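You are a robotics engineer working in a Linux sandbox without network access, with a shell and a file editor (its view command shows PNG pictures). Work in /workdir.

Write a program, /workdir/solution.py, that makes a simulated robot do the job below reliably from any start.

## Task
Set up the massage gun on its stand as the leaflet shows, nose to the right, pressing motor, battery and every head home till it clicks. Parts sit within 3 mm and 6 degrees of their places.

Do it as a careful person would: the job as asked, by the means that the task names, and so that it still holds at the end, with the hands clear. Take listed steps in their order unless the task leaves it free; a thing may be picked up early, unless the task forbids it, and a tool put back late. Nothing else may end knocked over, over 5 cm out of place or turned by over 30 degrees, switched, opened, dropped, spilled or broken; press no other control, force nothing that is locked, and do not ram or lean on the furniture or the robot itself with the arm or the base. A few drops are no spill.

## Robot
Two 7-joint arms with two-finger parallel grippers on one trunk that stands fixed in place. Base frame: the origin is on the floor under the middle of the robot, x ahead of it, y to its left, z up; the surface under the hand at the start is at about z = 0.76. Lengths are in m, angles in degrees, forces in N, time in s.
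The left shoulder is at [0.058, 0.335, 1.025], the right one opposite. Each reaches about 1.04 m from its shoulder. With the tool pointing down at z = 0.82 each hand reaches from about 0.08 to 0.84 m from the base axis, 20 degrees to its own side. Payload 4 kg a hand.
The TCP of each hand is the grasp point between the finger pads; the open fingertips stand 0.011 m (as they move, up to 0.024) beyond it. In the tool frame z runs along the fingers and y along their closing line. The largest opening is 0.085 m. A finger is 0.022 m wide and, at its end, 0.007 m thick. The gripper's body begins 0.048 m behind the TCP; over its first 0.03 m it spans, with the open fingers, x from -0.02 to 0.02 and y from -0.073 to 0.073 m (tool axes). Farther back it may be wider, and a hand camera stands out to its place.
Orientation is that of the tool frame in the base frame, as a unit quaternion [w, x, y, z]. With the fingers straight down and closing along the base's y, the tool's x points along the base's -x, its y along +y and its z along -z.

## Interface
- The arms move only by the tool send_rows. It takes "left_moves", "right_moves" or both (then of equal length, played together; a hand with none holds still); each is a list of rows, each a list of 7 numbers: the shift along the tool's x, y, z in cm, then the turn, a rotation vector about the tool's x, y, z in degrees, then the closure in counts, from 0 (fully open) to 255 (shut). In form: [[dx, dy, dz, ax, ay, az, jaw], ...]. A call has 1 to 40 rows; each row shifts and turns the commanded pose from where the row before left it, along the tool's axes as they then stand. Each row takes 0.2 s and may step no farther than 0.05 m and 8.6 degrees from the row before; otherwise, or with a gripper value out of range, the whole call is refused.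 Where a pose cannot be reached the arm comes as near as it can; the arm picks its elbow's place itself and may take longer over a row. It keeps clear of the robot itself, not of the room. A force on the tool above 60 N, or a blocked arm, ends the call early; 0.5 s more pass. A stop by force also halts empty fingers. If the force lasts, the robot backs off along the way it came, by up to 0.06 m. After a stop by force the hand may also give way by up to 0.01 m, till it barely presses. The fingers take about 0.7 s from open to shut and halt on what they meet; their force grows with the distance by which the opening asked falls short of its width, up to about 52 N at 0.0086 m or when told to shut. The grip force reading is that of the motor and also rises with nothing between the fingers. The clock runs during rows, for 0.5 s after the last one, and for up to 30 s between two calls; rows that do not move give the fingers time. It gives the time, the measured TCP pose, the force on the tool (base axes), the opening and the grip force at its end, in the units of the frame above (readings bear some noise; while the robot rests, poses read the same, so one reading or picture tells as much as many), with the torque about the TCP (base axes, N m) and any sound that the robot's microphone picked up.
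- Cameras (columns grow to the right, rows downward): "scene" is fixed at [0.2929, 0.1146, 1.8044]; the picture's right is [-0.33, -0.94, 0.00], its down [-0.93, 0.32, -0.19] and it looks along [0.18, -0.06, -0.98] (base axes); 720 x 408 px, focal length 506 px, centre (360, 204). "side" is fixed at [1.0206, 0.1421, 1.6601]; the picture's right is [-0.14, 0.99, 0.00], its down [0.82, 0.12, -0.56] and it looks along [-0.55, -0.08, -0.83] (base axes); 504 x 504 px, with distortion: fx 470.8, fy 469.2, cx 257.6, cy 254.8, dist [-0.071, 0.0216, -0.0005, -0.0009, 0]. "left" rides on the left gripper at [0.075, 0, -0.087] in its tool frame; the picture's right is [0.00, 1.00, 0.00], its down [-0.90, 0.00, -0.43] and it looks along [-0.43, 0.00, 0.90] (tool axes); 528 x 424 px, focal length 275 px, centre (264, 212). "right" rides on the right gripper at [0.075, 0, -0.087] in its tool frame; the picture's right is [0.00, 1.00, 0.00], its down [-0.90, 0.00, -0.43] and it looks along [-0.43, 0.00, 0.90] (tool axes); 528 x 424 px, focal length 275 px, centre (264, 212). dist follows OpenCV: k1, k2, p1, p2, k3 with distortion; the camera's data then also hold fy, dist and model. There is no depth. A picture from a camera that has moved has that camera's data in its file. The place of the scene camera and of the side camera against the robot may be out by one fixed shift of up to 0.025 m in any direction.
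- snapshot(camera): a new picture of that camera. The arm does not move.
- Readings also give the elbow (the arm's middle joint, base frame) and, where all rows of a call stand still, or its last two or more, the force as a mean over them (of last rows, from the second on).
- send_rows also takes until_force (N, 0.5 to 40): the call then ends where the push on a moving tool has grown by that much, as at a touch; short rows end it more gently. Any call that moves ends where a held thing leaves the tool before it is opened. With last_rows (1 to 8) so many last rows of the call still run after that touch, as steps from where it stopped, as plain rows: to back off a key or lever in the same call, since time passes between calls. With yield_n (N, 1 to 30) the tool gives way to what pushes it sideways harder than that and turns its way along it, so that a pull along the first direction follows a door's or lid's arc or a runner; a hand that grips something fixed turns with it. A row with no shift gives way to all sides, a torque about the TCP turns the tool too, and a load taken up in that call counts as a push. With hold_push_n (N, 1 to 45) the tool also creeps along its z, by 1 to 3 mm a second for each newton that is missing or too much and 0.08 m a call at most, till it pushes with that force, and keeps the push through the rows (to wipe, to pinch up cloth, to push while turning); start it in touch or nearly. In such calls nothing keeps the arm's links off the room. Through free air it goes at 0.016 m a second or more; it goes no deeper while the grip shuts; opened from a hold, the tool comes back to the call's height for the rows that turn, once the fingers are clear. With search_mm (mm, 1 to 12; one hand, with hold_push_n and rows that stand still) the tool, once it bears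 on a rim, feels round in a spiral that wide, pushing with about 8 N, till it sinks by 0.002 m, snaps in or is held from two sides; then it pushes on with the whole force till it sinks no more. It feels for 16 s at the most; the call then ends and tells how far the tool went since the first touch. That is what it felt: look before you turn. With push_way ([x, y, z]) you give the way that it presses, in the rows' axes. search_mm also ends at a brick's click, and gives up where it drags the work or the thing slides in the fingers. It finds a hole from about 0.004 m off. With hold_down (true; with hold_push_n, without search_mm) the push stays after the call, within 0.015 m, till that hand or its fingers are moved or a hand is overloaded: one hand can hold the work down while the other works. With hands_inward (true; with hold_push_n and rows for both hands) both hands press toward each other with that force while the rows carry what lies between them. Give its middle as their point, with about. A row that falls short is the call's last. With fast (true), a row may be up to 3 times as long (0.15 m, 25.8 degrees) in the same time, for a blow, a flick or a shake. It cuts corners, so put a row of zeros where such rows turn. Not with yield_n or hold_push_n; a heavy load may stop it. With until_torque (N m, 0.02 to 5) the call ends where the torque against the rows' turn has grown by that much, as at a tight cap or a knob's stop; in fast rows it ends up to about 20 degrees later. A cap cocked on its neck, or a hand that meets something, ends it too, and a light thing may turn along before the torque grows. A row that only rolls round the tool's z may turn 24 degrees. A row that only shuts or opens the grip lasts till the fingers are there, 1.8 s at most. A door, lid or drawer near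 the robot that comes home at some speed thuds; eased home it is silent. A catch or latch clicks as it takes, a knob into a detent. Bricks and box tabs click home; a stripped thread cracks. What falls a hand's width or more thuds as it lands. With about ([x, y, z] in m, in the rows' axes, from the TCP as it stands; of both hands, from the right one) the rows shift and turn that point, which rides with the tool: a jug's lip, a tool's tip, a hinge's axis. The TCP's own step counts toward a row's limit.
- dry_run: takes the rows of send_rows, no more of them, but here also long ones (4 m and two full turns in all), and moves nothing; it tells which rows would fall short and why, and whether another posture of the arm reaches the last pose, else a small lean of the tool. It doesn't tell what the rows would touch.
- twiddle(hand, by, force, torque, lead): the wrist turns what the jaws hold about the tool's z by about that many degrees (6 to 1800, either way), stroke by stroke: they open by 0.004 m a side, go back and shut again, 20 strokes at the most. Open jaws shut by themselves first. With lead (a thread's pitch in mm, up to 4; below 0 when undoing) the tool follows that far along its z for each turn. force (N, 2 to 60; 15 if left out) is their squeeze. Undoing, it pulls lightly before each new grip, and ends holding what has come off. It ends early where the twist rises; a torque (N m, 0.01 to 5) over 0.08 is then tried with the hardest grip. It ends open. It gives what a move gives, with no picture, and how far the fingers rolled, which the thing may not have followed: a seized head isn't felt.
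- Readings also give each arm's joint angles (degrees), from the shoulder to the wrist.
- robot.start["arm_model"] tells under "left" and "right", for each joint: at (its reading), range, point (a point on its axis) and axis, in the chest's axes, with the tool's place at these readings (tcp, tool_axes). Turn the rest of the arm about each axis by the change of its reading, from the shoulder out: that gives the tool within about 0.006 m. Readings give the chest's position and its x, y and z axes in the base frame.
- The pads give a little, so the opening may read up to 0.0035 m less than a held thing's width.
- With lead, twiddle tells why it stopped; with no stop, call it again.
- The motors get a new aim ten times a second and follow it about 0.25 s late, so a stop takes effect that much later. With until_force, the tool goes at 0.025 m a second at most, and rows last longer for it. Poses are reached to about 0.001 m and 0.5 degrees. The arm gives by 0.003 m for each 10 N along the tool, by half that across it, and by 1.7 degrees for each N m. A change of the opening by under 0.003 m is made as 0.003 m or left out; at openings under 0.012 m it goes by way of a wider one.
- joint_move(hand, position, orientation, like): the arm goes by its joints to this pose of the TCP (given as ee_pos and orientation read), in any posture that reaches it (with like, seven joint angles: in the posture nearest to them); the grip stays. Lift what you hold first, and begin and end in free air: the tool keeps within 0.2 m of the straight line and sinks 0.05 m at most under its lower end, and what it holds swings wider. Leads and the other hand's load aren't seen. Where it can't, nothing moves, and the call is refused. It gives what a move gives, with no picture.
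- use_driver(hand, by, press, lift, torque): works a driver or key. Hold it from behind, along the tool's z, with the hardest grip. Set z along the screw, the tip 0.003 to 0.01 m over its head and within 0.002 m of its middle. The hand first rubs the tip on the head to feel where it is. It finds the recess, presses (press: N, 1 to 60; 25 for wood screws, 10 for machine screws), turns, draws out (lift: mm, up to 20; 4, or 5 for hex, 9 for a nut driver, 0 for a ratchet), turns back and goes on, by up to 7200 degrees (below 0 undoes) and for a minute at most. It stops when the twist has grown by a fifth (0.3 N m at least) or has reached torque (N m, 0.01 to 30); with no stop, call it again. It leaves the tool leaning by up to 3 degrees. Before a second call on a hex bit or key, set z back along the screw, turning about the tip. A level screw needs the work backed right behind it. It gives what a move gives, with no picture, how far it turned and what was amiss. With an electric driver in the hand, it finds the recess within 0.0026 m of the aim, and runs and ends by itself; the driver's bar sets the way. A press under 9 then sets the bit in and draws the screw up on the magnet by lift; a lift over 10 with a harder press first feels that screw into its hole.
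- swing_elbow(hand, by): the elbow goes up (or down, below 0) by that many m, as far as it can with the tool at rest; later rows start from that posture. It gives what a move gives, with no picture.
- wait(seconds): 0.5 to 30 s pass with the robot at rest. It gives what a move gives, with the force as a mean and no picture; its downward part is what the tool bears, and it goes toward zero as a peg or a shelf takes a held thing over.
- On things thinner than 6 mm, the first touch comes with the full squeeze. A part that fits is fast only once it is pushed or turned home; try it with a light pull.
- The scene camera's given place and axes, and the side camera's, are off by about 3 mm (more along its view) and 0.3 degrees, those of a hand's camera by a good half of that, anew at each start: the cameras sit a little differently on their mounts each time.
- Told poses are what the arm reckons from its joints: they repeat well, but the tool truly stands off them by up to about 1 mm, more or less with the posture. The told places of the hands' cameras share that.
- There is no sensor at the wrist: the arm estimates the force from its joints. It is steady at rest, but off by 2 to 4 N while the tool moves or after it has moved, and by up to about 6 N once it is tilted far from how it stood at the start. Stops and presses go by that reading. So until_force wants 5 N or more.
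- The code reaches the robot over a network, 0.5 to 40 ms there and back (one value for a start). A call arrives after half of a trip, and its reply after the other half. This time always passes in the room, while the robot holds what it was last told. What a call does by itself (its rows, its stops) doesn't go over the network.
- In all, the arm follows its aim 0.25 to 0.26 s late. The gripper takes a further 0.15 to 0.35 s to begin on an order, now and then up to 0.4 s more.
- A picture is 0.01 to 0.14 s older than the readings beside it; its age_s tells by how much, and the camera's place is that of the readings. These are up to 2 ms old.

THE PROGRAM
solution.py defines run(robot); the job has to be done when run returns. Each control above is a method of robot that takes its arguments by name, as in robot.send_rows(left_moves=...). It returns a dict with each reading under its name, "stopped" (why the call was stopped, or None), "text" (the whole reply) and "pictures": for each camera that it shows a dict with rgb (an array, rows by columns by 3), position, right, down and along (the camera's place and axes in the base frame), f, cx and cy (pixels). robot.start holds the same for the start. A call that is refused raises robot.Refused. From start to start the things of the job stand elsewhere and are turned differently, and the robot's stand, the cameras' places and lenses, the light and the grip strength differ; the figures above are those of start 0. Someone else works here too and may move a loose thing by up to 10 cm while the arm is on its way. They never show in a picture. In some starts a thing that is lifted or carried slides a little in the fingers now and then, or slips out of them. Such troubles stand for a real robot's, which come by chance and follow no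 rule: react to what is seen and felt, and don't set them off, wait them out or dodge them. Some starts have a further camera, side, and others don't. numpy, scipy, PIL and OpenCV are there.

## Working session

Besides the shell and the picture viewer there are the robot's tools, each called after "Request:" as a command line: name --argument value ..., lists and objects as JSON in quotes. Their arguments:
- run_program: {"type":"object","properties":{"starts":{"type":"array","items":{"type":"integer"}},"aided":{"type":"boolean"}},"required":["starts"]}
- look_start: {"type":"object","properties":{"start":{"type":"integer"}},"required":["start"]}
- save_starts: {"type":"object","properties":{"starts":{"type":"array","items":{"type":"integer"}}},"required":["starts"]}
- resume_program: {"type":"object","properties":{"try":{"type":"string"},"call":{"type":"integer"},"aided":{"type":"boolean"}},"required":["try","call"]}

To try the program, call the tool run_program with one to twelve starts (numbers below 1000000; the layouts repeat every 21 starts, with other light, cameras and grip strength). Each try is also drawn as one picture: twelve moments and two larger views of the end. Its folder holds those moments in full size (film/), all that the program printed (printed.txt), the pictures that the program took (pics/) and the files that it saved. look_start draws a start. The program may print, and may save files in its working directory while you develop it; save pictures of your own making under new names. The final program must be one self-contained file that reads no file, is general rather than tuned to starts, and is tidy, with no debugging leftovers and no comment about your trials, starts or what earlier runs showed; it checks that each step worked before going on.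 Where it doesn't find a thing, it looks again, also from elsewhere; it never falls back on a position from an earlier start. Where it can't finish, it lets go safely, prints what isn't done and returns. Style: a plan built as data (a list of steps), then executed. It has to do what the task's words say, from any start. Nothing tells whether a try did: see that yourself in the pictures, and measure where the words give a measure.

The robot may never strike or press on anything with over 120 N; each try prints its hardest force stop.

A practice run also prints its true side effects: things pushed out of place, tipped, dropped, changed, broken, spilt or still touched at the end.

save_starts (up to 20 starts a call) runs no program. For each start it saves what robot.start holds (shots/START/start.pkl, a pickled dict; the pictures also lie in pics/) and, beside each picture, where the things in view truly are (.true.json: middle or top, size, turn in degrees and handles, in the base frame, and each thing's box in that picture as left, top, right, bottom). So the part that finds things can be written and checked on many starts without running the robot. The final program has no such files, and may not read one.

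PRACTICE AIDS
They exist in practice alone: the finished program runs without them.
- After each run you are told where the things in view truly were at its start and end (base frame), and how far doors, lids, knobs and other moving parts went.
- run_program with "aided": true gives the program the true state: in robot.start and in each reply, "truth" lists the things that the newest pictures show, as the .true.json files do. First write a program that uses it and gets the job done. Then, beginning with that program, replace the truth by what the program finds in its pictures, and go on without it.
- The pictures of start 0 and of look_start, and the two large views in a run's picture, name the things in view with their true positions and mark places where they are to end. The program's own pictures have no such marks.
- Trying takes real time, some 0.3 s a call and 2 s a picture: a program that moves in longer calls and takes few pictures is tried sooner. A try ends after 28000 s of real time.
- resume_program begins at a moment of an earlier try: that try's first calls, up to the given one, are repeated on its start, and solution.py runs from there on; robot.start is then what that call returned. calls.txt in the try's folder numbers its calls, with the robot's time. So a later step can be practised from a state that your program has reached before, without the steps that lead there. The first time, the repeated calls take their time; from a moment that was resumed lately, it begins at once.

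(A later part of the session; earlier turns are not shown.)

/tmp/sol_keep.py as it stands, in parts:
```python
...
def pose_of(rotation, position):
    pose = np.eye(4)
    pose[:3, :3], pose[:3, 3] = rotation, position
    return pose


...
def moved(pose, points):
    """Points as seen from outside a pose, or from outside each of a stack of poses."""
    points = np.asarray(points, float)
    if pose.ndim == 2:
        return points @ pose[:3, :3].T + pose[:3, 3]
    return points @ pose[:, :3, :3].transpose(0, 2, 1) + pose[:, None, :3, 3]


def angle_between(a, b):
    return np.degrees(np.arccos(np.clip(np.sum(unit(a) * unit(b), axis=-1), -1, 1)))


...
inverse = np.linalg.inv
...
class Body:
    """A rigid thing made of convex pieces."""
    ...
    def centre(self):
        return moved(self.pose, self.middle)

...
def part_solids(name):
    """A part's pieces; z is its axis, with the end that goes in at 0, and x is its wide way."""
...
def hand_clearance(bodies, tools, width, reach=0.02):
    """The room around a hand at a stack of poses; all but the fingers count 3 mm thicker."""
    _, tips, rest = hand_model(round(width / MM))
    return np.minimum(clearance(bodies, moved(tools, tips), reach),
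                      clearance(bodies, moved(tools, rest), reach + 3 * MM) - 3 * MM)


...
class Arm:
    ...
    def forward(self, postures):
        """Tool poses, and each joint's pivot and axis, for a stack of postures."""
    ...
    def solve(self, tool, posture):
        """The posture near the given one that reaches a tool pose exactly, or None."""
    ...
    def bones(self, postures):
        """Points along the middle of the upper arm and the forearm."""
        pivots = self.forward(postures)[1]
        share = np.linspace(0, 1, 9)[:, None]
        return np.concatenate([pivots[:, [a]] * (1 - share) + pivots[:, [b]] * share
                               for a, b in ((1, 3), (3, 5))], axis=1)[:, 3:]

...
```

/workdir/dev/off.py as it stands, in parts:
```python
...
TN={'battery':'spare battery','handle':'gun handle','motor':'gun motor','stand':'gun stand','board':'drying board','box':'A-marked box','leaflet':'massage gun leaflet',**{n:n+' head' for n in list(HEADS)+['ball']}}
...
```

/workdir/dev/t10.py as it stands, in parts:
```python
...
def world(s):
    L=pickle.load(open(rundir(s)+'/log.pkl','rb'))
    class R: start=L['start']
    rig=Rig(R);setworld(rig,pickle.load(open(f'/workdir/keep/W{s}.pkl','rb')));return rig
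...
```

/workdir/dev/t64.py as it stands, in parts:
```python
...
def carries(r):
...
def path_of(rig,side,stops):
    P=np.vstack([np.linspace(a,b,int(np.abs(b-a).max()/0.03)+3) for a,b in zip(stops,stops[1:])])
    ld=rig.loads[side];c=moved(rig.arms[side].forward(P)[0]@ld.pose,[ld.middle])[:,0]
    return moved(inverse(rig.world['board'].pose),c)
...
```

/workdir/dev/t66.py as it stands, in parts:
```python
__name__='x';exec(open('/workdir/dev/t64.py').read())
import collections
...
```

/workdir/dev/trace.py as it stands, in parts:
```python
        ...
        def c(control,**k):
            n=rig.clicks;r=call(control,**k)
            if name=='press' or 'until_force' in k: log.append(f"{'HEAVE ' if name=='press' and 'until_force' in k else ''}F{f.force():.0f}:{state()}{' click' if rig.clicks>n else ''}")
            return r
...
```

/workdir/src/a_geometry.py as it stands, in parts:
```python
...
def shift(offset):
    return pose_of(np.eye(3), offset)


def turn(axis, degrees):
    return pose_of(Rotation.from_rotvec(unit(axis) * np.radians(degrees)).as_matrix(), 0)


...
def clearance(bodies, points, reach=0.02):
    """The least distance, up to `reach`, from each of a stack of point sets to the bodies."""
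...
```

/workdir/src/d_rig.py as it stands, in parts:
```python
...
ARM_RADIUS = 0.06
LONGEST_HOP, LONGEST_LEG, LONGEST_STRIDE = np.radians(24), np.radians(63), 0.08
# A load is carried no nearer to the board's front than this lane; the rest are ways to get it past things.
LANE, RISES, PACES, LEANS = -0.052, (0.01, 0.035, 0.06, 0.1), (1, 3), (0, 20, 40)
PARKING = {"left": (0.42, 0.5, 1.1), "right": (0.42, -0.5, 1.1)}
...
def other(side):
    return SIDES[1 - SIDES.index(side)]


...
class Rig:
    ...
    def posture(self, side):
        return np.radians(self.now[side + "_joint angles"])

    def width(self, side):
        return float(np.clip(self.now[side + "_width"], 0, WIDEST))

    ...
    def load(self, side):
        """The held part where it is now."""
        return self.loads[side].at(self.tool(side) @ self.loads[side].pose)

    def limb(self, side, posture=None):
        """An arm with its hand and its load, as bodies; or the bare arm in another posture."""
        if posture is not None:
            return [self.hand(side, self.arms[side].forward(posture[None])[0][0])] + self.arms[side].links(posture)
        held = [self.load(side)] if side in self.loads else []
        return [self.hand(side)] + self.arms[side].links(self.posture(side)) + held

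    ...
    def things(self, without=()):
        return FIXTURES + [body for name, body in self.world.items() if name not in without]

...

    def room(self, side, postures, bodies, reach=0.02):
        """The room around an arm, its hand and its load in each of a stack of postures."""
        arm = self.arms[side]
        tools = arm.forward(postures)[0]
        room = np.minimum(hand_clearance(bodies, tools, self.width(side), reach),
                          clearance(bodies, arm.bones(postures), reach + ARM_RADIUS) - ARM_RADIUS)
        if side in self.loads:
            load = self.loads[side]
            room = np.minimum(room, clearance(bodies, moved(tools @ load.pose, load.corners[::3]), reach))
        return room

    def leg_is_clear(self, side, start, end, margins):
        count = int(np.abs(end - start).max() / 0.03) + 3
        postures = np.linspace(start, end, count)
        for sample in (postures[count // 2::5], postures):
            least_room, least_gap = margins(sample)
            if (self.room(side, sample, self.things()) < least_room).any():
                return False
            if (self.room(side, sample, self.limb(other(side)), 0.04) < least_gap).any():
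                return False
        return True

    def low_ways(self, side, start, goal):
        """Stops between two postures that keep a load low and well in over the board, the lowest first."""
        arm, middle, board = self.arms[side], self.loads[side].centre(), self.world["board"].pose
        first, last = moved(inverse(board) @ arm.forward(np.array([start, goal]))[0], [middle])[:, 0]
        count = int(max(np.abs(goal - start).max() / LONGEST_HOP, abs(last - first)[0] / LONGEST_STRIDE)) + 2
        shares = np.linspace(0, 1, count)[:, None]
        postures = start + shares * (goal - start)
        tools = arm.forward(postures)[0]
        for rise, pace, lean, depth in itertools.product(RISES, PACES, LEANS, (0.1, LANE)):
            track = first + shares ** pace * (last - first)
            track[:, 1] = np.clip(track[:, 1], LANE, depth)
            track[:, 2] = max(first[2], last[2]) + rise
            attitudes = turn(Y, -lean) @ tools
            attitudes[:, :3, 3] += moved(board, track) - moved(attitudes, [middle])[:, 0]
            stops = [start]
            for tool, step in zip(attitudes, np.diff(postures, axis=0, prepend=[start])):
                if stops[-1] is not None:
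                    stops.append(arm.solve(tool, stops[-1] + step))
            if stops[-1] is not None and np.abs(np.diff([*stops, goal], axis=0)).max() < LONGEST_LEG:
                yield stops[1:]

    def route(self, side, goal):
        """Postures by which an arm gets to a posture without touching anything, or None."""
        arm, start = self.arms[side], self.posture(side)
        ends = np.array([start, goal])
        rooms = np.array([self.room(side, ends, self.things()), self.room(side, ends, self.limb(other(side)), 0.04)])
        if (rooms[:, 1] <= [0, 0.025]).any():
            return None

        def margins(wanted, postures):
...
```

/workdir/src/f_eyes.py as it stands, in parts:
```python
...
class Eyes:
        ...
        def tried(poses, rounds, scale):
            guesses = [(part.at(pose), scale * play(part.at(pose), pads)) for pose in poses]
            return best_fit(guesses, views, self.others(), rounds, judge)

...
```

```bash
cd /workdir; grep 'press ball' runs/041_start2016/notes.txt | head -1 | tr '|' '\n'; grep -h 'press ball' runs/04[01]_*/notes.txt | awk -F'|' '{print NF, $(NF-2), "|", $(NF-1), "|", $NF}' | cut -c1-220; python3 - <<'P'
import pickle
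L=pickle.load(open('runs/041_start2016/log.pkl','rb'))
last=None
for l in L['log']:
    if 280<l['call']<400:
        k=[(l['truth'][n]['yaw'],l['truth'][n]['tilt'],l['truth'][n]['centre']) for n in ('gun handle','gun motor','ball head')]
        if k!=last: print(l['call'],l['tag'],l['side'],k)
        last=k
P
sed -n '320,360p' runs/041_start2016/calls.txt | cut -c1-150
```

```text
[322 504s] press ball F6:11.8/[-0.6 0.8]/0.4 B[0.3 0.8 0.0] 
 F10:11.7/[-0.3 0.8]/0.5 B[0.5 0.5 0.0] 
 F10:6.1/[-0.5 0.0]/0.5 B[0.4 -1.1 0.2] 
 F14:5.9/[-0.4 0.1]/0.8 B[0.7 -1.3 0.2] 
 F17:5.7/[-0.3 0.1]/1.1 B[1.1 -1.3 0.3] 
 F19:5.2/[-0.4 0.3]/1.0 B[1.0 -1.2 0.3] 
 F23:4.9/[0.7 0.3]/0.6 B[1.4 -1.3 0.3] 
 F25:4.3/[-0.8 0.4]/0.8 B[0.6 -1.0 0.3] 
 F28:3.8/[0.0 0.5]/0.9 B[0.9 -1.1 0.3] 
 HEAVE F2:1.6/[-2.9 -2.2]/1.1 B[1.1 -2.1 0.4] 
 F6:1.4/[-2.1 -2.2]/0.8 B[1.5 -1.9 0.4] 
 F10:1.8/[-2.5 -1.9]/0.8 B[1.6 -0.5 0.1] 
 F14:1.7/[-2.0 -1.6]/0.9 B[1.7 -0.3 0.1] 
 F18:1.8/[-1.6 -1.5]/0.9 B[1.5 -0.1 0.1] 
 F22:1.8/[-1.5 -1.4]/0.7 B[1.5 0.0 0.5] 
 F25:1.6/[-1.2 -0.8]/1.1 B[1.6 0.1 0.8] 
 F29:1.5/[-0.9 -0.4]/0.9 B[1.5 0.0 0.9] 
 HEAVE F5:-5.6/[1.3 10.7]/3.1 B[7.7 5.1 0.3] 
 F4:-5.5/[1.3 10.7]/3.2 B[7.9 5.5 0.3] False
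7  F19:4.3/[1.2 0.5]/0.8 B[1.1 -0.8 0.1]  |  F20:0.1/[1.1 -0.0]/0.8 B[0.8 -1.7 0.1] click  |  F3:-0.0/[0.6 0.1]/0.7 B[0.5 -1.3 0.0] True
7  F19:3.7/[1.0 -0.0]/0.7 B[1.5 -0.8 0.0]  |  F20:-0.0/[1.3 -0.8]/0.5 B[1.1 -1.5 0.1] click  |  F2:0.5/[1.6 -0.5]/0.2 B[1.0 -0.3 0.1] True
6  F15:3.7/[1.5 0.4]/0.6 B[1.4 0.0 0.0]  |  F17:-0.3/[1.4 0.3]/0.7 B[1.2 -1.0 0.1] click  |  F4:-0.5/[0.8 0.3]/0.4 B[0.8 -0.3 0.1] True
11  F25:4.3/[1.6 -0.3]/0.7 B[1.4 -1.4 0.1]  |  F26:0.2/[0.9 -1.1]/0.8 B[0.9 -2.1 0.4] click  |  F4:0.1/[0.4 -0.6]/0.9 B[1.3 -0.7 0.3] True
11  F24:4.1/[1.1 0.2]/1.4 B[1.1 -1.4 0.3]  |  F26:0.4/[1.3 -0.9]/0.5 B[0.6 -2.0 0.3] click  |  F6:0.8/[1.3 -1.0]/0.6 B[0.8 -0.2 0.2] True
11  F27:3.9/[0.2 -0.5]/1.0 B[1.3 -1.1 0.2]  |  HEAVE F3:-0.9/[-0.3 -1.8]/1.1 B[-0.2 -3.4 0.2] click  |  F2:-0.8/[-0.3 -1.8]/1.1 B[-0.3 -3.2 0.2] True
9  F22:5.1/[1.3 0.1]/0.9 B[1.3 -1.5 0.2]  |  F23:0.9/[1.0 -0.2]/1.1 B[0.8 -2.1 0.6] click  |  F5:0.9/[0.8 -0.1]/0.7 B[0.8 -1.4 0.3] True
9  F27:3.4/[0.2 0.4]/0.6 B[1.5 -0.3 0.1]  |  F28:0.3/[0.4 -0.0]/0.7 B[1.5 -1.0 0.0] click  |  F5:0.3/[0.7 0.1]/0.7 B[1.7 -0.6 0.1] True
7  F23:2.5/[1.3 0.4]/1.4 B[1.6 -1.1 0.2]  |  F24:-1.1/[1.2 -0.2]/0.9 B[1.0 -1.7 0.1] click  |  F4:-1.2/[1.0 -0.0]/0.6 B[0.7 -0.9 0.1] True
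12  F27:2.5/[2.1 0.3]/1.1 B[1.6 -0.9 0.3]  |  HEAVE F3:-3.0/[3.5 0.4]/1.7 B[1.0 -2.0 0.1] click  |  F3:-3.0/[3.5 0.3]/1.6 B[0.9 -2.1 0.0] True
10  F26:3.6/[2.2 -0.9]/0.6 B[1.0 -0.9 0.0]  |  F26:-0.4/[1.6 -1.3]/0.8 B[0.8 -1.6 0.1] click  |  F4:-0.6/[0.8 -0.5]/1.0 B[0.5 -1.0 0.1] True
7  F17:3.6/[1.0 0.4]/0.8 B[1.3 -0.6 0.1]  |  F19:0.1/[1.0 -0.5]/0.5 B[1.0 -1.5 0.4] click  |  F3:-0.2/[1.1 -0.5]/0.3 B[1.1 -1.2 0.0] True
7  F18:3.3/[0.9 0.9]/0.8 B[1.3 -1.0 -0.1]  |  F20:-0.3/[1.1 0.1]/0.7 B[1.3 -1.7 0.1] click  |  F2:-0.5/[0.8 -0.3]/0.4 B[1.1 -1.2 -0.1] True
11  F23:3.4/[0.9 -0.1]/0.2 B[1.0 -1.0 0.2]  |  F24:-0.3/[1.1 -0.7]/0.4 B[1.6 -2.2 0.3] click  |  F3:-0.3/[1.1 -0.9]/0.4 B[1.7 -2.6 0.3] True
6  F14:3.8/[1.1 0.1]/1.0 B[1.4 -0.4 0.2]  |  F16:-0.3/[1.1 -0.8]/0.7 B[0.9 -1.9 0.2] click  |  F4:-0.3/[0.8 -0.8]/0.5 B[0.6 -1.5 0.2] True
7  F21:2.6/[2.1 0.9]/1.2 B[1.4 -1.3 0.3]  |  F22:-0.9/[1.4 0.1]/1.3 B[1.1 -1.7 0.3] click  |  F4:-0.9/[0.4 0.0]/1.1 B[0.5 -1.3 0.3] True
8  F23:3.8/[-0.1 1.3]/0.6 B[1.6 -0.8 0.1]  |  F22:-0.1/[-0.4 0.4]/0.3 B[0.7 -1.4 0.4] click  |  F4:0.0/[0.1 0.3]/0.3 B[0.7 -0.9 0.3] True
7  F14:1.4/[1.6 0.1]/0.8 B[0.9 -0.6 0.1]  |  F18:0.3/[1.3 0.1]/0.8 B[1.1 -0.9 0.1] click  |  F4:0.3/[1.1 0.2]/0.4 B[0.9 -0.1 0.0] True
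19  F29:1.5/[-0.9 -0.4]/0.9 B[1.5 0.0 0.9]  |  HEAVE F5:-5.6/[1.3 10.7]/3.1 B[7.7 5.1 0.3]  |  F4:-5.5/[1.3 10.7]/3.2 B[7.9 5.5 0.3] False
12  F28:3.5/[1.4 0.0]/1.0 B[1.4 -1.3 0.1]  |  HEAVE F4:-1.8/[1.6 -2.5]/1.9 B[1.2 -4.2 0.4] click  |  F4:-1.9/[1.7 -2.5]/1.9 B[1.3 -4.1 0.4] True
11  F29:4.2/[1.6 0.1]/1.0 B[1.4 -1.2 0.1]  |  HEAVE F3:0.2/[1.1 -0.7]/1.3 B[0.9 -2.0 0.5] click  |  F2:0.2/[1.0 -0.8]/1.3 B[0.8 -2.0 0.5] True
7  F18:3.9/[1.1 0.3]/1.1 B[1.3 -0.5 0.2]  |  F21:-0.1/[1.2 0.0]/1.0 B[1.3 -1.7 0.4] click  |  F5:-0.1/[0.7 -0.2]/0.6 B[1.0 -0.4 0.3] True
11  F27:3.1/[1.6 0.1]/0.5 B[1.7 -1.3 0.7]  |  F30:-0.8/[0.6 -0.7]/0.6 B[0.9 -1.7 0.6] click  |  F5:-0.7/[0.3 -0.5]/0.6 B[0.7 -0.5 0.6] True
9  F21:3.1/[-0.3 0.2]/1.2 B[0.9 -1.3 0.0]  |  F24:0.6/[-1.1 0.1]/1.6 B[0.9 -1.9 0.2] click  |  F6:-0.2/[-1.0 0.1]/1.5 B[1.2 -0.9 0.0] True
282 insert right right [(-74.0, 0, [0.588, 0.08, 0.842]), (-91.0, 0, [0.588, 0.077, 0.925]), (-180.0, 89, [0.587, -0.046, 0.933])]
293 grasp  left [(-74.0, 0, [0.588, 0.08, 0.842]), (-91.0, 0, [0.588, 0.077, 0.925]), (180.0, 89, [0.587, -0.046, 0.932])]
334 inspect ball left [(-78.0, 0, [0.589, 0.081, 0.842]), (-95.0, 0, [0.589, 0.078, 0.925]), (174.0, 89, [0.578, -0.023, 0.933])]
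362 insert right right [(-75.0, 61, [0.661, -0.037, 0.813]), (-91.0, 61, [0.595, -0.009, 0.855]), (-102.0, 46, [0.588, -0.087, 0.924])]
367 insert right left [(-76.0, 61, [0.661, -0.037, 0.813]), (-91.0, 61, [0.595, -0.008, 0.855]), (-102.0, 46, [0.588, -0.087, 0.923])]
373 insert right left [(-76.0, 61, [0.661, -0.036, 0.813]), (-91.0, 61, [0.595, -0.008, 0.855]), (-102.0, 47, [0.588, -0.086, 0.923])]
388 survey  left [(-76.0, 61, [0.661, -0.036, 0.813]), (-91.0, 61, [0.595, -0.007, 0.855]), (-102.0, 47, [0.588, -0.086, 0.923])]
320 499.0 s send_rows
321 502.9 s send_rows
322 504.4 s send_rows
323 505.9 s send_rows
324 507.8 s send_rows
325 510.7 s send_rows
326 512.2 s send_rows
327 513.5 s send_rows
328 516.4 s send_rows
329 518.6 s joint_move
330 520.5 s joint_move
331 523.0 s joint_move
332 524.2 s joint_move
333 525.2 s wait
334 525.2 s snapshot
335 526.8 s joint_move
336 528.3 s joint_move
337 529.9 s joint_move
338 531.4 s joint_move
339 532.4 s joint_move
340 533.4 s wait
341 533.4 s snapshot
342 536.8 s send_rows
343 538.6 s joint_move
344 540.5 s joint_move
345 542.4 s joint_move
346 544.2 s joint_move
347 546.0 s joint_move
348 547.8 s joint_move
349 549.7 s joint_move
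350 550.7 s wait
351 550.7 s snapshot
352 551.5 s send_rows
353 554.4 s send_rows
354 556.2 s send_rows
355 559.1 s send_rows
356 560.2 s wait
357 561.0 s joint_move
358 562.6 s joint_move
359 563.7 s joint_move
360 564.7 s wait
```

```bash
cd /workdir; grep -n -B3 -A1 -E 'left the tool' runs/041_start2011/notes.txt runs/041_start2001/notes.txt runs/041_start2012/notes.txt | cut -d/ -f2- | sed 's/.notes.txt//; s/the commanded pose is now the measured one//' | cut -c1-190; cat dev/drops.py
```

```text
041_start2011-11-[67 124s] locate battery q0.48 err[0.6 -1.4 -0.1] t89/90
041_start2011-12-[67 124s] next_move battery DETOUR r2.8 p90 z36 w72+14
041_start2011-13-[79 149s] grasp battery w72.0/72 err[-0.3 -0.8 0.2] t89/90
041_start2011:14:[82 153s]    * joint_move  stopped (right hand): the held thing left the tool; 
041_start2011-15-[82 155s] !! the right arm was stopped on its way
--
041_start2011-17-[109 194s] locate battery q0.40 err[0.6 -0.7 0.7] t90/90
041_start2011-18-[109 194s] next_move battery DETOUR r2.6 p90 z36 w72+14
041_start2011-19-[121 220s] grasp battery w72.0/72 err[0.4 -1.2 0.9] t90/90
041_start2011:20:[125 226s]    * joint_move  stopped (right hand): the held thing left the tool; 
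041_start2011-21-[125 227s] !! the right arm was stopped on its way
--
041_start2011-67-[409 637s] locate fork q0.58 err[0.9 0.4 -0.2] t90/90
041_start2011-68-[409 637s] next_move fork DETOUR r5.1 p120 z7 w16+20
041_start2011-69-[417 652s] grasp fork w16.0/16 err[1.1 -0.6 -0.2] t90/90
041_start2011:70:[418 652s]    * send_rows 25 stopped in row 5 (right hand): the held thing left the tool; 
041_start2011-71-[420 655s] !! the fork has slipped out of the fingers
--
041_start2011-106-[685 1030s] locate cushion q0.54 err[-0.1 -0.0 0.7] t0/0
041_start2011-107-[685 1030s] next_move cushion direct r0.5 p30 z35 w36+20
041_start2011-108-[695 1043s] grasp cushion w35.5/36 err[0.7 -0.1 1.0] t0/0
041_start2011:109:[700 1050s]    * joint_move  stopped (right hand): the held thing left the tool;  heard: thud
041_start2011-110-[700 1052s] !! the right arm was stopped on its way
--
041_start2011-126-[839 1260s] locate flat q0.78 err[0.7 -0.1 0.2] t0/0
041_start2011-127-[839 1260s] next_move bullet direct r0.7 p15 z37 w22+20
041_start2011-128-[854 1283s] grasp bullet w22.1/22 err[0.5 -0.4 0.4] t0/0
041_start2011:129:[859 1290s]    * joint_move  stopped (right hand): the held thing left the tool;  heard: thud
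041_start2011-130-[859 1291s] !! the right arm was stopped on its way
--
041_start2011-141-[949 1426s] locate flat q0.88 err[1.4 -0.1 0.5] t0/0
041_start2011-142-[949 1426s] next_move flat direct r0.5 p0 z34 w38+20
041_start2011-143-[957 1438s] grasp flat w37.6/38 err[1.0 0.0 0.6] t0/0
041_start2011:144:[964 1448s]    * joint_move  stopped (right hand): the held thing left the tool;  heard: thud, thud
041_start2011-145-[964 1450s] !! the right arm was stopped on its way
--
041_start2001-102-[641 961s] locate flat q0.67 err[1.2 1.0 -1.1] t74/75
041_start2001-103-[641 961s] next_move bullet direct r3.6 p90 z52 w22+7
041_start2001-104-[648 975s] grasp bullet w22.1/22 err[1.2 0.7 -1.5] t92/92
041_start2001:105:[649 975s]    * send_rows 25 stopped in row 7 (right hand): the held thing left the tool; 
041_start2001-106-[651 979s] !! the bullet has slipped out of the fingers
--
041_start2012-24-[140 238s] locate battery q0.58 err[-0.1 1.1 0.3] t91/90
041_start2012-25-[140 238s] next_move battery direct r1.0 p45 z50 w38+20
041_start2012-26-[149 251s] grasp battery w37.5/38 err[-0.1 0.0 0.1] t90/90
041_start2012:27:[150 251s]    * send_rows 25 stopped in row 13 (right hand): the held thing left the tool; 
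041_start2012-28-[152 256s] !! the battery has slipped out of the fingers
# drops.py RUN... : outcome of each practice drop
import sys,glob,re,pickle,numpy as np
rows=[]
for r in sys.argv[1:]:
  for d in sorted(glob.glob(f'/workdir/runs/{r}_start*')):
    N=open(d+'/notes.txt').read();P=open(d+'/printed.txt').read();L=pickle.load(open(d+'/log.pkl','rb'));B=L['worlds'][-1]['world']['board']
    TN={'battery':'spare battery','handle':'gun handle','motor':'gun motor'}
    for m in re.finditer(r'DROP (\w+) (\w+) (\S+) (\S+) (\S+) -> (\S+) (\S+) (\S+)',N):
        n=m[1];t=L['truth'][TN.get(n,n+' head')];e=(np.linalg.inv(B)@[*t['centre'],1])[:3]*1000
        bad=re.search(f'install the {n} \\((.*)\\)',P)
        rows.append((int(m[4]),f"{d.split('start')[1]} {n:8}{m[2]:6} u{m[3]:>5} v{m[4]:>5} h{m[5]:>4} -> {m[6]:>5}{m[7]:>5}{m[8]:>5}  "+(f"FAIL {e.round()} {bad[1][:22]}" if bad else 'ok')))
for _,s in sorted(rows): print(s)
```

```bash
cd /workdir
cat > dev/t71.py <<'P'
exec(open('/workdir/dev/off.py').read())
for d in sorted(glob.glob('/workdir/runs/04[01]_*')):
    L=pickle.load(open(d+'/log.pkl','rb'))
    for w in L['worlds']:
        if ('stopped on' in w['tag'] or 'slipped' in w['tag']) and w['loads']:
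            side,(n,p)=list(w['loads'].items())[0];now=w['now'];q=now[side+'_orientation']
            T=pose_of(Rotation.from_quat([*q[1:],q[0]]).as_matrix(),now[side+'_ee_pos'])@p
            B=inverse(w['world']['board']);c=moved(B,Body(n,part_solids(n),T).centre())*1000
            later=[l for l in L['log'] if l['call']>w['call']+10][:3]
            e=moved(B,later[-1]['truth'][TN[n]]['centre'])*1000
            print(d.split('runs/')[1],n,c.round(),'tilt',round(angle_between(T[:3,2],Z)),'->',e.round())
P
python3 dev/t71.py; cat dev/x_drop.py; python3 dev/drops.py 039
```

```text
040_start2005 battery [301.  77. 102.] tilt 83 -> [470. 115.  19.]
040_start2005 battery [470. 116.  80.] tilt 90 -> [486. 132.  19.]
040_start677059 battery [421.  86. 154.] tilt 90 -> [426.  29.  19.]
040_start677059 fork [282. -64.  81.] tilt 100 -> [289. -78.  49.]
041_start2001 bullet [260.  59.  53.] tilt 92 -> [256.  71.  26.]
041_start2011 battery [343. 158.  86.] tilt 89 -> [337. 168.  19.]
041_start2011 battery [347. 100.  91.] tilt 97 -> [351.  98.  27.]
041_start2011 fork [ 313. -123.   39.] tilt 90 -> [ 317. -126.   16.]
041_start2011 cushion [-154.  -49.  181.] tilt 20 -> [-265.   39.   32.]
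041_start2011 bullet [146. -53. 161.] tilt 1 -> [239. -47.  26.]
041_start2011 flat [208. -52. 177.] tilt 20 -> [ 244. -630. -745.]
041_start2012 battery [462.  60.  78.] tilt 90 -> [473.  48.  20.]

# experiment: let each part go once on its way, to practise the recovery
Dev.dropped=set();Dev.rng=None;Dev.nowhere={}
_carry=Job.carry
def _drop_carry(j,side,goal,up):
    rig=j.rig;ld=rig.loads[side];name=ld.name
    if Dev.rng is None: Dev.rng=np.random.default_rng(int(time.time()*1000)%2**31)
    R=Dev.rng
    if name in Dev.dropped or np.linalg.norm(goal[:3,3]-place_of(name,j.world)[:3,3])>0.001: return _carry(j,side,goal,up)
    Dev.dropped.add(name)
    if name in('handle','motor') and R.random()<0.7 or name in('battery','ball') and R.random()<0.4: return _carry(j,side,goal,up)
    tool=Planner(rig,rig.load(side)).setting(side,goal,up)
    if tool is None: return _carry(j,side,goal,up)
    hover=shift(BACK_OFF*up)@tool;B=j.world['board'].pose;mode=DROP_MODE(R,name)
    if mode=='route':
        stops=next(filter(None,(rig.route(side,p) for p in itertools.islice(rig.reaches(side,hover,[tool]),3))),None)
        if stops is None: return _carry(j,side,goal,up)
        L=np.cumsum([0]+[np.abs(b-a).max()+0.3 for a,b in zip(stops,stops[1:])]);s=R.uniform(0,L[-1]);k=int(np.searchsorted(L,s))-1
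        stops=stops[:k+1]+[stops[k]+(stops[k+1]-stops[k])*(s-L[k])/(L[k+1]-L[k])]
        all(rig.swing(side,a,b) for a,b in zip(stops,stops[1:]))
    else:
        c0=moved(inverse(B),rig.load(side).centre());c1=moved(inverse(B),moved(goal,ld.middle))
        u=c0[0]+(c1[0]-c0[0])*R.uniform(0.15,0.95);v=R.uniform(-0.075,0.075);extra=R.choice([0,0,0.08]);ok=False
        for h in np.arange(0.11,0.36,0.03):
            for lean in (0,25,45):
                T=turn(Y,-lean)@pose_of(rig.tool(side)[:3,:3],0);T[:3,3]=moved(B,[u,v,h])-moved(T,ld.centre())
                for p in itertools.islice(rig.reaches(side,T),2):
                    if not ok and rig.room(side,p[None],rig.things())[0]>0.015: ok=rig.travel(side,shift(extra*Z)@T)
            if ok: break
    c=moved(inverse(B),rig.load(side).centre())*1000
    rig.grip(side,rig.width(side)+0.012);rig.settle(3);rig.grip(side,0);rig.robot.snapshot(camera='scene')
    t=Dev.T[TN[name]];e=moved(inverse(B),np.array(t['centre']))*1000
    note('DROP',name,mode,*c.round().astype(int),'->',*e.round().astype(int))
    j.expect_load(side)
    return _carry(j,side,goal,up)
Job.carry=_drop_carry
DROP_MODE=lambda R,name:'route' if R.random()<0.35 else 'free'
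_insp=Eyes.inspect
def _inspect(e,name):
    if Dev.nowhere.get(name,0)>=2: raise Trouble('given up')
    try: return _insp(e,name)
    except Trouble as t:
        Dev.nowhere[name]=Dev.nowhere.get(name,0)+('nowhere' in str(t));raise
Eyes.inspect=_inspect
PLAN=[s for s in PLAN[:2+len(LEAFLET)] if s[0]!='aim']+[("review","set")]+[s for s in LEAFLET if s[0]!='aim']+PLAN[-2:]
1051 fork    route  u  222 v -139 h  92 ->   166 -358 -749  FAIL [ 166. -358. -749.] given up
1053 fork    route  u  328 v -137 h 128 ->   370 -111   11  ok
1057 fork    route  u  321 v -117 h  78 ->   338 -121   16  ok
1055 handle  route  u  172 v  -86 h 143 ->   441 -846 -739  FAIL [ 441. -846. -739.] given up
1054 wedge   free   u -148 v  -75 h 110 ->  -442 -488 -748  FAIL [-442. -488. -748.] given up
1058 thumb   free   u   -4 v  -75 h 250 ->    88 -347 -748  FAIL [  88. -347. -748.] given up
1057 ball    free   u -156 v  -73 h 110 ->  -221  -86   31  ok
1054 thumb   free   u -140 v  -69 h 112 ->  -140  -66  110  ok
1057 flat    free   u  145 v  -69 h 110 ->   146  -69   74  ok
1058 cushion route  u  128 v  -68 h 170 ->   127  -69   78  ok
1051 cushion route  u  125 v  -65 h 147 ->   171  -22   53  ok
1054 motor   free   u  -56 v  -60 h 190 ->   -75  -54   71  FAIL [  75. -199. -735.] given up
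1057 cushion free   u   -8 v  -56 h 219 ->   305 -581 -742  FAIL [ 305. -581. -742.] given up
1058 fork    free   u   95 v  -50 h 140 ->    31  -38   57  ok
1054 fork    route  u  100 v  -46 h 119 ->   101  -46   81  ok
1051 bullet  free   u  141 v  -44 h 140 ->   165  -12   26  ok
1050 bullet  free   u  211 v  -39 h 110 ->   178  -74   26  ok
1050 battery route  u  185 v  -37 h 190 ->   208  -41   33  ok
1051 thumb   free   u   46 v  -37 h 140 ->    60  -59   58  ok
1054 bullet  free   u  278 v  -35 h 190 ->   287  -48   26  ok
1050 cushion free   u   67 v  -34 h 110 ->    67  192   18  FAIL [ 66. 204.  18.] no grasp gets at the c
1055 bullet  free   u   16 v  -26 h 110 ->    15  -26   83  ok
1051 flat    free   u  129 v  -25 h 140 ->   171   14   29  FAIL [174.  10.  28.] it took too many moves
1053 cushion free   u  -79 v  -22 h 229 ->  -103   13   64  ok
1053 flat    free   u   62 v  -20 h 310 ->   -58 -234 -745  FAIL [ -58. -234. -745.] given up
1053 ball    free   u -150 v  -16 h 110 ->  -170   24   32  ok
1057 bullet  route  u  291 v  -15 h 208 ->   295  -51   43  ok
1056 handle  route  u   84 v  -12 h 171 ->    20  -65   67  ok
1051 wedge   route  u -148 v   -6 h 136 ->  -148   -6   80  ok
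1057 wedge   route  u -286 v   -6 h 146 ->  -277   41   32  FAIL [-139.   89.   32.] no grasp gets at the w
1054 cushion free   u  -38 v   -5 h 280 ->  -105 -342 -742  FAIL [-105. -342. -742.] given up
1058 flat    free   u   58 v   -5 h 109 ->    54   -1   61  ok
1053 thumb   free   u  -68 v    5 h 261 ->   571 -510 -748  FAIL [ 571. -510. -748.] given up
1055 battery free   u  224 v    5 h 140 ->   265  -30   53  ok
1055 cushion free   u  -18 v    9 h 110 ->   -11  145   18  ok
1051 handle  free   u  308 v   14 h 110 ->   513   51   21  FAIL [513.  51.  21.] given up
1057 thumb   free   u  -48 v   18 h 260 ->   -27  107   26  FAIL [-14. 123.  14.] no grasp gets at the t
1050 wedge   free   u  -67 v   20 h 260 ->   -80  143   12  ok
1058 wedge   free   u  -49 v   32 h 231 ->    55  150   12  FAIL [ 55. 150.  12.] no grasp gets at the w
1056 bullet  route  u  261 v   33 h 182 ->   325  173   12  ok
1053 battery free   u  199 v   36 h 221 ->   161   82   33  ok
1050 fork    free   u   19 v   39 h 230 ->   -22  153   11  ok
1056 motor   free   u -140 v   40 h 140 ->  -149  141   32  FAIL [-25. 156.  26.] it took too many moves
1051 battery free   u  189 v   41 h 110 ->   194   58   33  ok
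1054 flat    free   u  -44 v   43 h 200 ->    -1  175   15  ok
1050 flat    free   u  -28 v   46 h 230 ->    21  196   15  ok
1053 wedge   free   u -151 v   49 h 280 ->  -125  118   23  ok
1056 flat    free   u  139 v   50 h 141 ->    85  122   23  ok
1055 thumb   route  u -151 v   60 h 117 ->  -130  141   12  ok
1056 cushion free   u  -92 v   60 h 139 ->   -92   60   47  ok
1056 fork    free   u   20 v   60 h 110 ->   -12  107   31  ok
1058 bullet  free   u  295 v   65 h 110 ->   292   96   26  ok
1056 wedge   free   u  -23 v   66 h 169 ->    51  135   14  ok
1050 ball    route  u -123 v   68 h 241 ->  -176  145   20  ok
1050 thumb   free   u  -12 v   72 h 201 ->   -10   72   48  FAIL [-65.  85.  26.] no grasp gets at the t
1055 wedge   free   u -196 v   72 h 220 ->   -95   70   31  FAIL [-112.   85.   31.] no grasp gets at the w
```

View /workdir/start0/pics/000_scene.png

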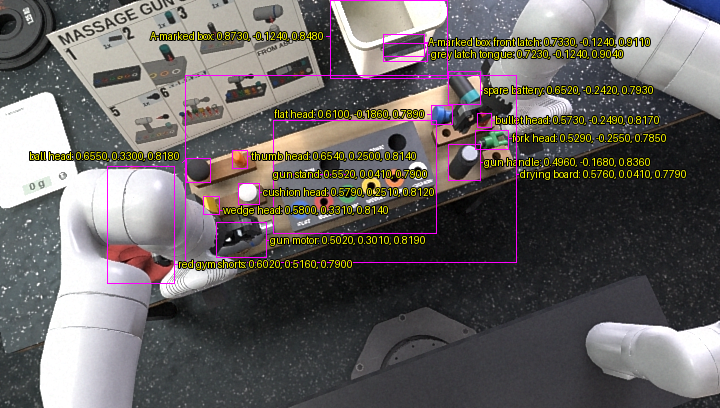

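```bash
cd /workdir; cp -r src src_bak10; grep -n -A22 '^def clearance' src/a_geometry.py src/b_models.py | cut -d- -f3- | head -40; grep -n -A14 '^def hand_clearance' src/*.py | cut -d- -f3-; grep -n -A32 '^def settled' src/c_vision.py | cut -d- -f2-; grep -n -A45 '^def locate' src/c_vision.py | cut -d- -f2-; head -22 src/a_geometry.py
```

```text
src/a_geometry.py:191:def clearance(bodies, points, reach=0.02):
    """The least distance, up to `reach`, from each of a stack of point sets to the bodies."""
    flat = points.reshape(-1, 3)
    gaps = np.full(len(flat), float(reach))
    low, high = np.array([(column.min() - reach, column.max() + reach) for column in flat.T]).T
    for body in bodies:
        if (body.bounds[0] < high).all() and (body.bounds[1] > low).all():
            gaps = np.minimum(gaps, body.gaps(flat, reach))
    return gaps.reshape(points.shape[:-1]).min(-1)


src/b_models.py:212:def hand_clearance(bodies, tools, width, reach=0.02):
    """The room around a hand at a stack of poses; all but the fingers count 3 mm thicker."""
    _, tips, rest = hand_model(round(width / MM))
    return np.minimum(clearance(bodies, moved(tools, tips), reach),
                      clearance(bodies, moved(tools, rest), reach + 3 * MM) - 3 * MM)


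def spin(axis, angles):
    """Rotation matrices about one axis for an array of angles in radians."""
    cross = np.array([[0, -axis[2], axis[1]], [axis[2], 0, -axis[0]], [-axis[1], axis[0], 0]])
    angles = np.asarray(angles)[..., None, None]
    return np.eye(3) + np.sin(angles) * cross + (1 - np.cos(angles)) * (cross @ cross)


class Arm:
396:def settled(part):
    """A part and its leeway for a fit; one that stands about upright is taken to stand quite so."""
    if part.pose[2, 2] < 0.98:
        return part, FREE
    return part.at(frame(Z, part.pose[:3, 0], part.centre()) @ shift(-part.middle)), UPRIGHT


def misfit(part, known, seats):
    """By how much a part floats over what is known or sinks into it."""
    if any(np.linalg.norm(part.pose[:3, 3] - seat[:3, 3]) < 0.008 for seat in seats) and part.pose[2, 2] > 0.97:
        return 0.0
    points = moved(part.pose, part.corners)
    return abs(min(clearance(known, points), points[:, 2].min() - TABLE_Z))


def speckled(part, views):
    """The share of a part's black body through which the table's specks seem to show."""
    bulk, *rest = sorted(part.solids, key=lambda solid: -np.ptp(solid.points, axis=0).prod())
    insides = [np.uint8(view.mask([bulk], part.pose) & ~view.mask(rest, part.pose)) for view in views]
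    seen = np.concatenate([view.specks[cv2.erode(inside, np.ones((5, 5))) > 0] for view, inside in zip(views, insides)])
    return np.nansum(seen) / max(np.isfinite(seen).sum(), 1)


def locate(part, views, known, near=None):
    """The best fit of a part: tried where it was, in the holders, and wherever its paint shows."""
    kind = PARTS[part.name]
    patch = np.array(kind.patch) * MM
    seats = seats_of(part.name, known)
    standing = [turn(Z, angle) for angle in range(0, kind.symmetry or 1, 45)]

    def as_before():
        return [] if part.pose is None else [settled(part)]

419:def locate(part, views, known, near=None):
    """The best fit of a part: tried where it was, in the holders, and wherever its paint shows."""
    kind = PARTS[part.name]
    patch = np.array(kind.patch) * MM
    seats = seats_of(part.name, known)
    standing = [turn(Z, angle) for angle in range(0, kind.symmetry or 1, 45)]

    def as_before():
        return [] if part.pose is None else [settled(part)]

    def in_holders():
        return [(part.at(seat @ attitude), UPRIGHT) for seat in seats for attitude in standing]

    def standing_free():
        foot = patch[2] - part.solids[0].centre[2] if part.name in WELLS else 0
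        points = sightings(views, kind.paint, TABLE_Z + patch[2] + np.arange(0, 0.05, 0.007), known, near, foot)
        feet = [point - patch[2] * Z for point in points] + [ground(point, known) for point in points if foot]
        return [(part.at(shift(point) @ attitude), UPRIGHT if i >= len(points) else FREE)
                for i, point in enumerate(feet) for attitude in standing]

    def fallen_over(attitudes=kind.rests, count=None):
        points = sightings(views, kind.paint, TABLE_Z + np.arange(0.012, 0.085, 0.009), known, near)
        return [(part.at(shift(point) @ turn(Z, heading) @ attitude @ shift(-patch)), FREE)
                for point in points[:count] for heading in range(0, 360, 30) for attitude in attitudes]

    def leaning():
        return fallen_over([turn(X, tilt) @ spun for tilt in (50, 90, 125) for spun in standing[::2]], 1)

    def judge(found):
        doubt = np.clip((misfit(found.body, known, seats) - 0.004) / 0.008, 0, 1)
        if part.name in ("ball", "handle"):
            doubt += np.clip((speckled(found.body, views) - 0.015) / 0.02, 0, 1.5)
        return Fit(found.body, *(value - doubt * abs(value) for value in found[1:]))

    best = None
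    for stage in (as_before, in_holders, standing_free, fallen_over, leaning):
        guesses = [(guess, give) for guess, give in stage() if clearance(known, guess.centre()[None]) > 0
                   and (near is None or np.linalg.norm(guess.centre() - near) < NEARBY)]
        found = best_fit(guesses, views, known, judge=judge)
        if found and (best is None or found.evidence > best.evidence):
            best = found
        enough = FAIR if stage in (as_before, in_holders) and kind.paint in DULL else CERTAIN
        if best and best.quality > enough:
            break
    return best
"""Sets up the massage gun and its heads on their stand, as the leaflet shows.

Things are modelled as convex pieces. Their poses are found by fitting the
pieces' outlines to the hand cameras' pictures, and the same pieces serve to
plan grasps and paths that touch nothing. The job itself is the list PLAN.
"""
import contextlib
import functools
import itertools
from collections import namedtuple

import cv2
import numpy as np
from scipy.linalg import block_diag
from scipy.spatial import ConvexHull
from scipy.spatial.transform import Rotation

MM = 0.001
TABLE_Z = 0.76
X, Y, Z = np.eye(3)
SIDES = ("left", "right")
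```

```bash
cd /workdir; python3 - <<'P'
s=open('src/d_rig.py').read()
a=s.index('    def room(self');b=s.index('    def leg_is_clear')
s=s[:a]+'''    def hand_room(self, side, tools, bodies, reach=0.02):
        """The room around a hand and its load at each of a stack of poses."""
        room = hand_clearance(bodies, tools, self.width(side), reach)
        if side in self.loads:
            load = self.loads[side]
            room = np.minimum(room, clearance(bodies, moved(tools @ load.pose, load.corners[::3]), reach))
        return room

    def room(self, side, postures, bodies, reach=0.02):
        """The room around an arm, its hand and its load in each of a stack of postures."""
        arm = self.arms[side]
        return np.minimum(self.hand_room(side, arm.forward(postures)[0], bodies, reach),
                          clearance(bodies, arm.bones(postures), reach + ARM_RADIUS) - ARM_RADIUS)

'''+s[b:]
a=s.index('    def low_ways(self');b=s.index('    def route(self')
s=s[:a]+'''    def headroom(self, side, tools):
        """By how much every second one of some poses is to be raised to clear things, as far as its neighbours."""
        rises = np.zeros(len(tools))
        for _ in range(15):
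            raised = tools.copy()
            raised[:, 2, 3] += rises
            cramped = self.hand_room(side, raised, self.things()) < 0.017
            if not cramped.any():
                break
            rises += 0.012 * cramped
        return maximum_filter1d(rises, 3)[::2]

    def low_ways(self, side, start, goal):
        """Stops between two postures that keep a load low and well in over the board, the lowest first."""
        arm, middle, board = self.arms[side], self.loads[side].centre(), self.world["board"].pose
        first, last = moved(inverse(board) @ arm.forward(np.array([start, goal]))[0], [middle])[:, 0]
        legs = int(max(np.abs(goal - start).max() / LONGEST_HOP, abs(last - first)[0] / LONGEST_STRIDE)) + 1
        shares = np.linspace(0, 1, 2 * legs + 1)
        postures = start + shares[:, None] * (goal - start)
        tools, ways = arm.forward(postures)[0], []
        for pace, lean, swerve in itertools.product(PACES, LEANS, SWERVES):
            progress = shares ** pace
            track = first + progress[:, None] * (last - first)
            track[:, 1] += (LANE - track[:, 1]) * np.minimum(swerve * (0.52 - np.abs(progress - 0.5)), 1)
            track[:, 1:] = np.maximum(track[:, 1], LANE)[:, None] * [1, 0] + [0, min(first[2], last[2])]
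            attitudes = turn(Y, -lean) @ tools
            attitudes[:, :3, 3] += moved(board, track) - moved(attitudes, [middle])[:, 0]
            rises = self.headroom(side, attitudes)
            ways += [(rises.mean() + rises.max() + 2 * extra - 0.5 * track[:, 1].mean() + 0.0003 * lean,
                      [shift((rise + extra) * Z) @ tool for rise, tool in zip(rises, attitudes[::2])])
                     for extra in (0, 0.02, 0.05)]
        for _, way in sorted(ways, key=lambda way: way[0]):
            stops = [start]
            for tool, step in zip(way, np.diff(postures[::2], axis=0, prepend=[start])):
                if stops[-1] is not None:
                    stops.append(arm.solve(tool, stops[-1] + step))
            if stops[-1] is not None and np.abs(np.diff([*stops, goal], axis=0)).max() < LONGEST_LEG:
                yield stops[1:]

'''+s[b:]
s=s.replace('LANE, RISES, PACES, LEANS = -0.052, (0.01, 0.035, 0.06, 0.1), (1, 3), (0, 20, 40)','LANE, PACES, LEANS, SWERVES = -0.052, (1, 3), (0, 20, 40), (0, 3, 6, 50)')
open('src/d_rig.py','w').write(s)
s=open('src/a_geometry.py').read()
s=s.replace('from scipy.spatial import ConvexHull','from scipy.ndimage import maximum_filter1d\nfrom scipy.spatial import ConvexHull')
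open('src/a_geometry.py','w').write(s)
P
cat > dev/t72.py <<'P'
import sys,collections
old=len(sys.argv)>2
src=open('/workdir/dev/t64.py').read()
if old: src=src.replace("exec(open('/workdir/dev/off.py').read())","exec(open('/workdir/dev/off.py').read().replace('/workdir/src/','/workdir/%s/'))"%sys.argv[2])
__name__='x';exec(src)
res=collections.defaultdict(list);T=[]
for d in sorted(glob.glob(f'/workdir/runs/{sys.argv[1]}_*')):
    for rig,side,goal in carries(d):
        t=time.process_time();stops=rig.route(side,goal);T.append(time.process_time()-t)
        if stops is None: continue
        c=path_of(rig,side,stops)*1000;n=sum(int(np.abs(b-a).max()/LONGEST_HOP)+1 for a,b in zip(stops,stops[1:]))
        ds=np.linalg.norm(np.diff(c,axis=0),axis=1);m=lambda x:(x[1:]*ds).sum()/ds.sum()
        res[rig.loads[side].name].append((c[:,2].max(),m(c[:,2]),m(c[:,1]),ds.sum(),n))
print('time',np.mean(T).round(1),np.max(T).round(1))
for n,r in res.items(): print('  ',n[:4],'mean h %.0f v %.0f len %.0f hops %.0f'%tuple(np.mean(r,0)[1:]),'max',*[int(x[0]) for x in r])
P
(OMP_NUM_THREADS=1 timeout 570 python3 dev/t72.py 040 > /tmp/new.txt 2>&1 &  OMP_NUM_THREADS=1 timeout 570 python3 dev/t72.py 040 src_bak10 > /tmp/old.txt 2>&1; wait); cat /tmp/old.txt /tmp/new.txt
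```

```text
time 0.4 2.7
   batt mean h 133 v 41 len 354 hops 7 max 150 126 216 126 126 126 129 126 125 153 126 149
   hand mean h 156 v -42 len 353 hops 6 max 177 151 151 177 177 153 151 155 151 152 152 152
   moto mean h 214 v -35 len 358 hops 5 max 235 236 236 235 235 235 235 237 236 226 236 236
   ball mean h 195 v -28 len 615 hops 9 max 231 206 207 207 209 193 207 232 206 207 207 207
   fork mean h 133 v -53 len 430 hops 9 max 224 133 123 133 137 133 133 137 134 135 133 134
   wedg mean h 152 v -46 len 422 hops 6 max 156 157 158 160 158 158 157 155 156 158 157 157
   thum mean h 205 v -4 len 671 hops 12 max 190 346 232 534 184 157 190 235 232 232 182 391
   cush mean h 173 v -47 len 492 hops 8 max 222 180 180 180 181 220 180 155 180 180 180 181
   bull mean h 171 v -39 len 631 hops 8 max 160 229 160 159 159 160 160 185 339 160 225 160
   flat mean h 168 v -44 len 558 hops 10 max 176 176 177 176 224 218 176 179 176 152 176 151
time 0.8 4.4
   batt mean h 113 v 42 len 326 hops 9 max 138 134 200 123 116 115 116 118 115 139 116 140
   hand mean h 140 v -40 len 318 hops 6 max 159 141 147 142 172 141 147 143 147 148 149 147
   moto mean h 169 v -35 len 324 hops 5 max 224 225 225 224 225 225 224 226 225 226 226 225
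   ball mean h 197 v 17 len 574 hops 10 max 237 233 234 199 234 230 221 234 249 234 238 238
   fork mean h 105 v -55 len 393 hops 9 max 152 123 123 123 130 123 123 124 123 123 123 123
   wedg mean h 138 v -43 len 407 hops 8 max 161 150 167 169 150 161 150 154 149 151 164 151
   thum mean h 186 v -7 len 597 hops 13 max 185 236 195 534 172 170 181 212 194 235 200 258
   cush mean h 168 v -43 len 455 hops 8 max 184 192 217 216 196 282 161 153 183 195 196 149
   bull mean h 140 v -41 len 542 hops 10 max 153 206 153 157 151 156 172 154 208 176 182 158
   flat mean h 155 v -40 len 529 hops 10 max 179 184 180 208 235 198 176 170 179 144 180 168
```

```bash
cd /workdir; cat > dev/t73.py <<'P'
import sys
__name__='x';exec(open('/workdir/dev/t64.py').read())
for arg in sys.argv[1:]:
  st,name=arg.split(':')
  for rig,side,goal in carries(f'/workdir/runs/040_start{st}'):
    if rig.loads[side].name!=name: continue
    start=rig.posture(side);print(arg,side,np.degrees(start).round(),np.degrees(goal-start).round())
    lw=rig.low_ways;tried=[]
    def spy(*a):
        for w in lw(*a): tried.append(w);yield w
    rig.low_ways=spy
    stops=rig.route(side,goal);del rig.low_ways
    def show(s):
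        c=moved(inverse(rig.world['board'].pose),moved(rig.arms[side].forward(np.array(s))[0],[rig.loads[side].centre()])[:,0])*1000
        return ' '.join('%d/%d/%d'%tuple(p) for p in c)
    print(len(tried),'chosen',show(stops))
    for w in tried[:3]:
        s=[start,*w,goal];bad=[]
        for k,(a,b) in enumerate(zip(s,s[1:])):
            P=np.linspace(a,b,12);r={bd.name:rig.room(side,P,[bd]).min() for bd in rig.things()};n=min(r,key=r.get);o=rig.room(side,P,rig.limb(other(side)),0.04).min()
            if r[n]<0.015: bad.append(f'{k}:{n}{r[n]*1000:.0f}')
            if o<0.03: bad.append(f'{k}:arm{o*1000:.0f}')
        print('   ',show(w),bad)
P
OMP_NUM_THREADS=1 python3 dev/t73.py 2001:ball 2003:thumb 2005:cushion 2004:flat 2002:cushion
```

```text
2001:ball right [ 47.  69.  -2.  32.  39.  47. 124.] [-61. -11. -14.  19. -70.  33. -20.]
13 chosen -289/74/117 -289/67/137 -287/65/137 -274/51/161 -238/15/161 -168/-46/209 -52/-52/233 119/7/233 119/11/171
    -289/59/117 -287/55/117 -274/29/153 -238/-36/141 -168/-52/189 -52/-52/201 119/3/141 ['5:motor11', '6:motor-10']
    -289/67/117 -287/65/117 -274/51/141 -238/15/141 -168/-46/189 -52/-52/213 119/7/213 ['5:motor13', '6:motor5']
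    -289/59/117 -221/-52/117 -152/-52/117 -84/-52/189 -16/-52/201 51/-52/189 119/3/141 ['1:cushion12', '3:motor11']
2003:thumb left [   2.   54.    1.   52.  -12.   64. -133.] [  32.    8.  -22.  -15. -135. -148.   38.]
0 chosen -209/74/114 -210/49/214 75/-85/222 76/-60/122
2005:cushion left [ 4. 52. -1. 51.  1. 76. 56.] [ 29.   8.  -0. -19.  -0.  11.   6.]
28 chosen -210/-1/112 -210/-1/162 -145/-14/282 -80/-26/282 -15/-38/282 49/-51/234 114/-52/222 114/-63/120
    -210/-4/112 -207/-6/112 -189/-17/112 -140/-41/136 -44/-52/148 114/-52/148 ['4:motor14', '5:ball8', '6:arm23']
    -210/-7/112 -207/-10/112 -189/-28/112 -140/-52/136 -44/-52/148 114/-52/148 ['5:ball8', '6:arm23']
    -210/-52/112 -207/-52/112 -189/-52/112 -140/-52/136 -44/-52/148 114/-52/148 ['5:ball8', '6:arm23']
2004:flat left [  41.   48.    2.   69.   10.   46. -116.] [ -76.    9.  -18.   31.  102. -114.   86.]
40 chosen 198/-41/88 198/-41/150 195/-42/150 177/-44/174 128/-49/222 32/-52/234 -125/-52/234 -125/-58/115
    198/-41/100 195/-41/112 177/-42/124 128/-44/148 32/-49/160 -125/-52/160 ['0:cushion13', '1:trunk-9', '2:trunk-42', '3:trunk-42', '4:trunk2', '5:motor-1']
    198/-41/100 195/-42/112 177/-44/124 128/-49/148 32/-52/160 -125/-52/160 ['0:cushion13', '1:trunk-10', '2:trunk-45', '3:trunk-45', '4:trunk1', '5:motor-0']
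    198/-42/100 195/-43/112 177/-47/124 128/-52/148 32/-52/160 -125/-52/160 ['0:cushion13', '1:trunk-10', '2:trunk-47', '3:trunk-47', '4:trunk0', '5:motor-0']
2002:cushion right [ 35.  59.  -1.  40. -12.  74.  63.] [-29. -24.  -0.  48.  -4. -13.  43.]
16 chosen -209/0/112 -209/-3/132 -207/-5/132 -188/-16/156 -137/-40/216 -38/-52/216 123/-52/192 123/-58/120
    -209/-3/112 -206/-5/112 -188/-16/112 -137/-40/184 -38/-52/184 123/-52/148 ['4:motor11', '5:motor10', '6:ball14']
    -209/-6/112 -206/-9/112 -188/-28/112 -137/-52/184 -38/-52/184 123/-52/148 ['5:motor10', '6:ball14']
    -209/-52/112 -206/-52/112 -188/-52/112 -137/-52/184 -38/-52/184 123/-52/148 ['5:motor10', '6:ball14']
```

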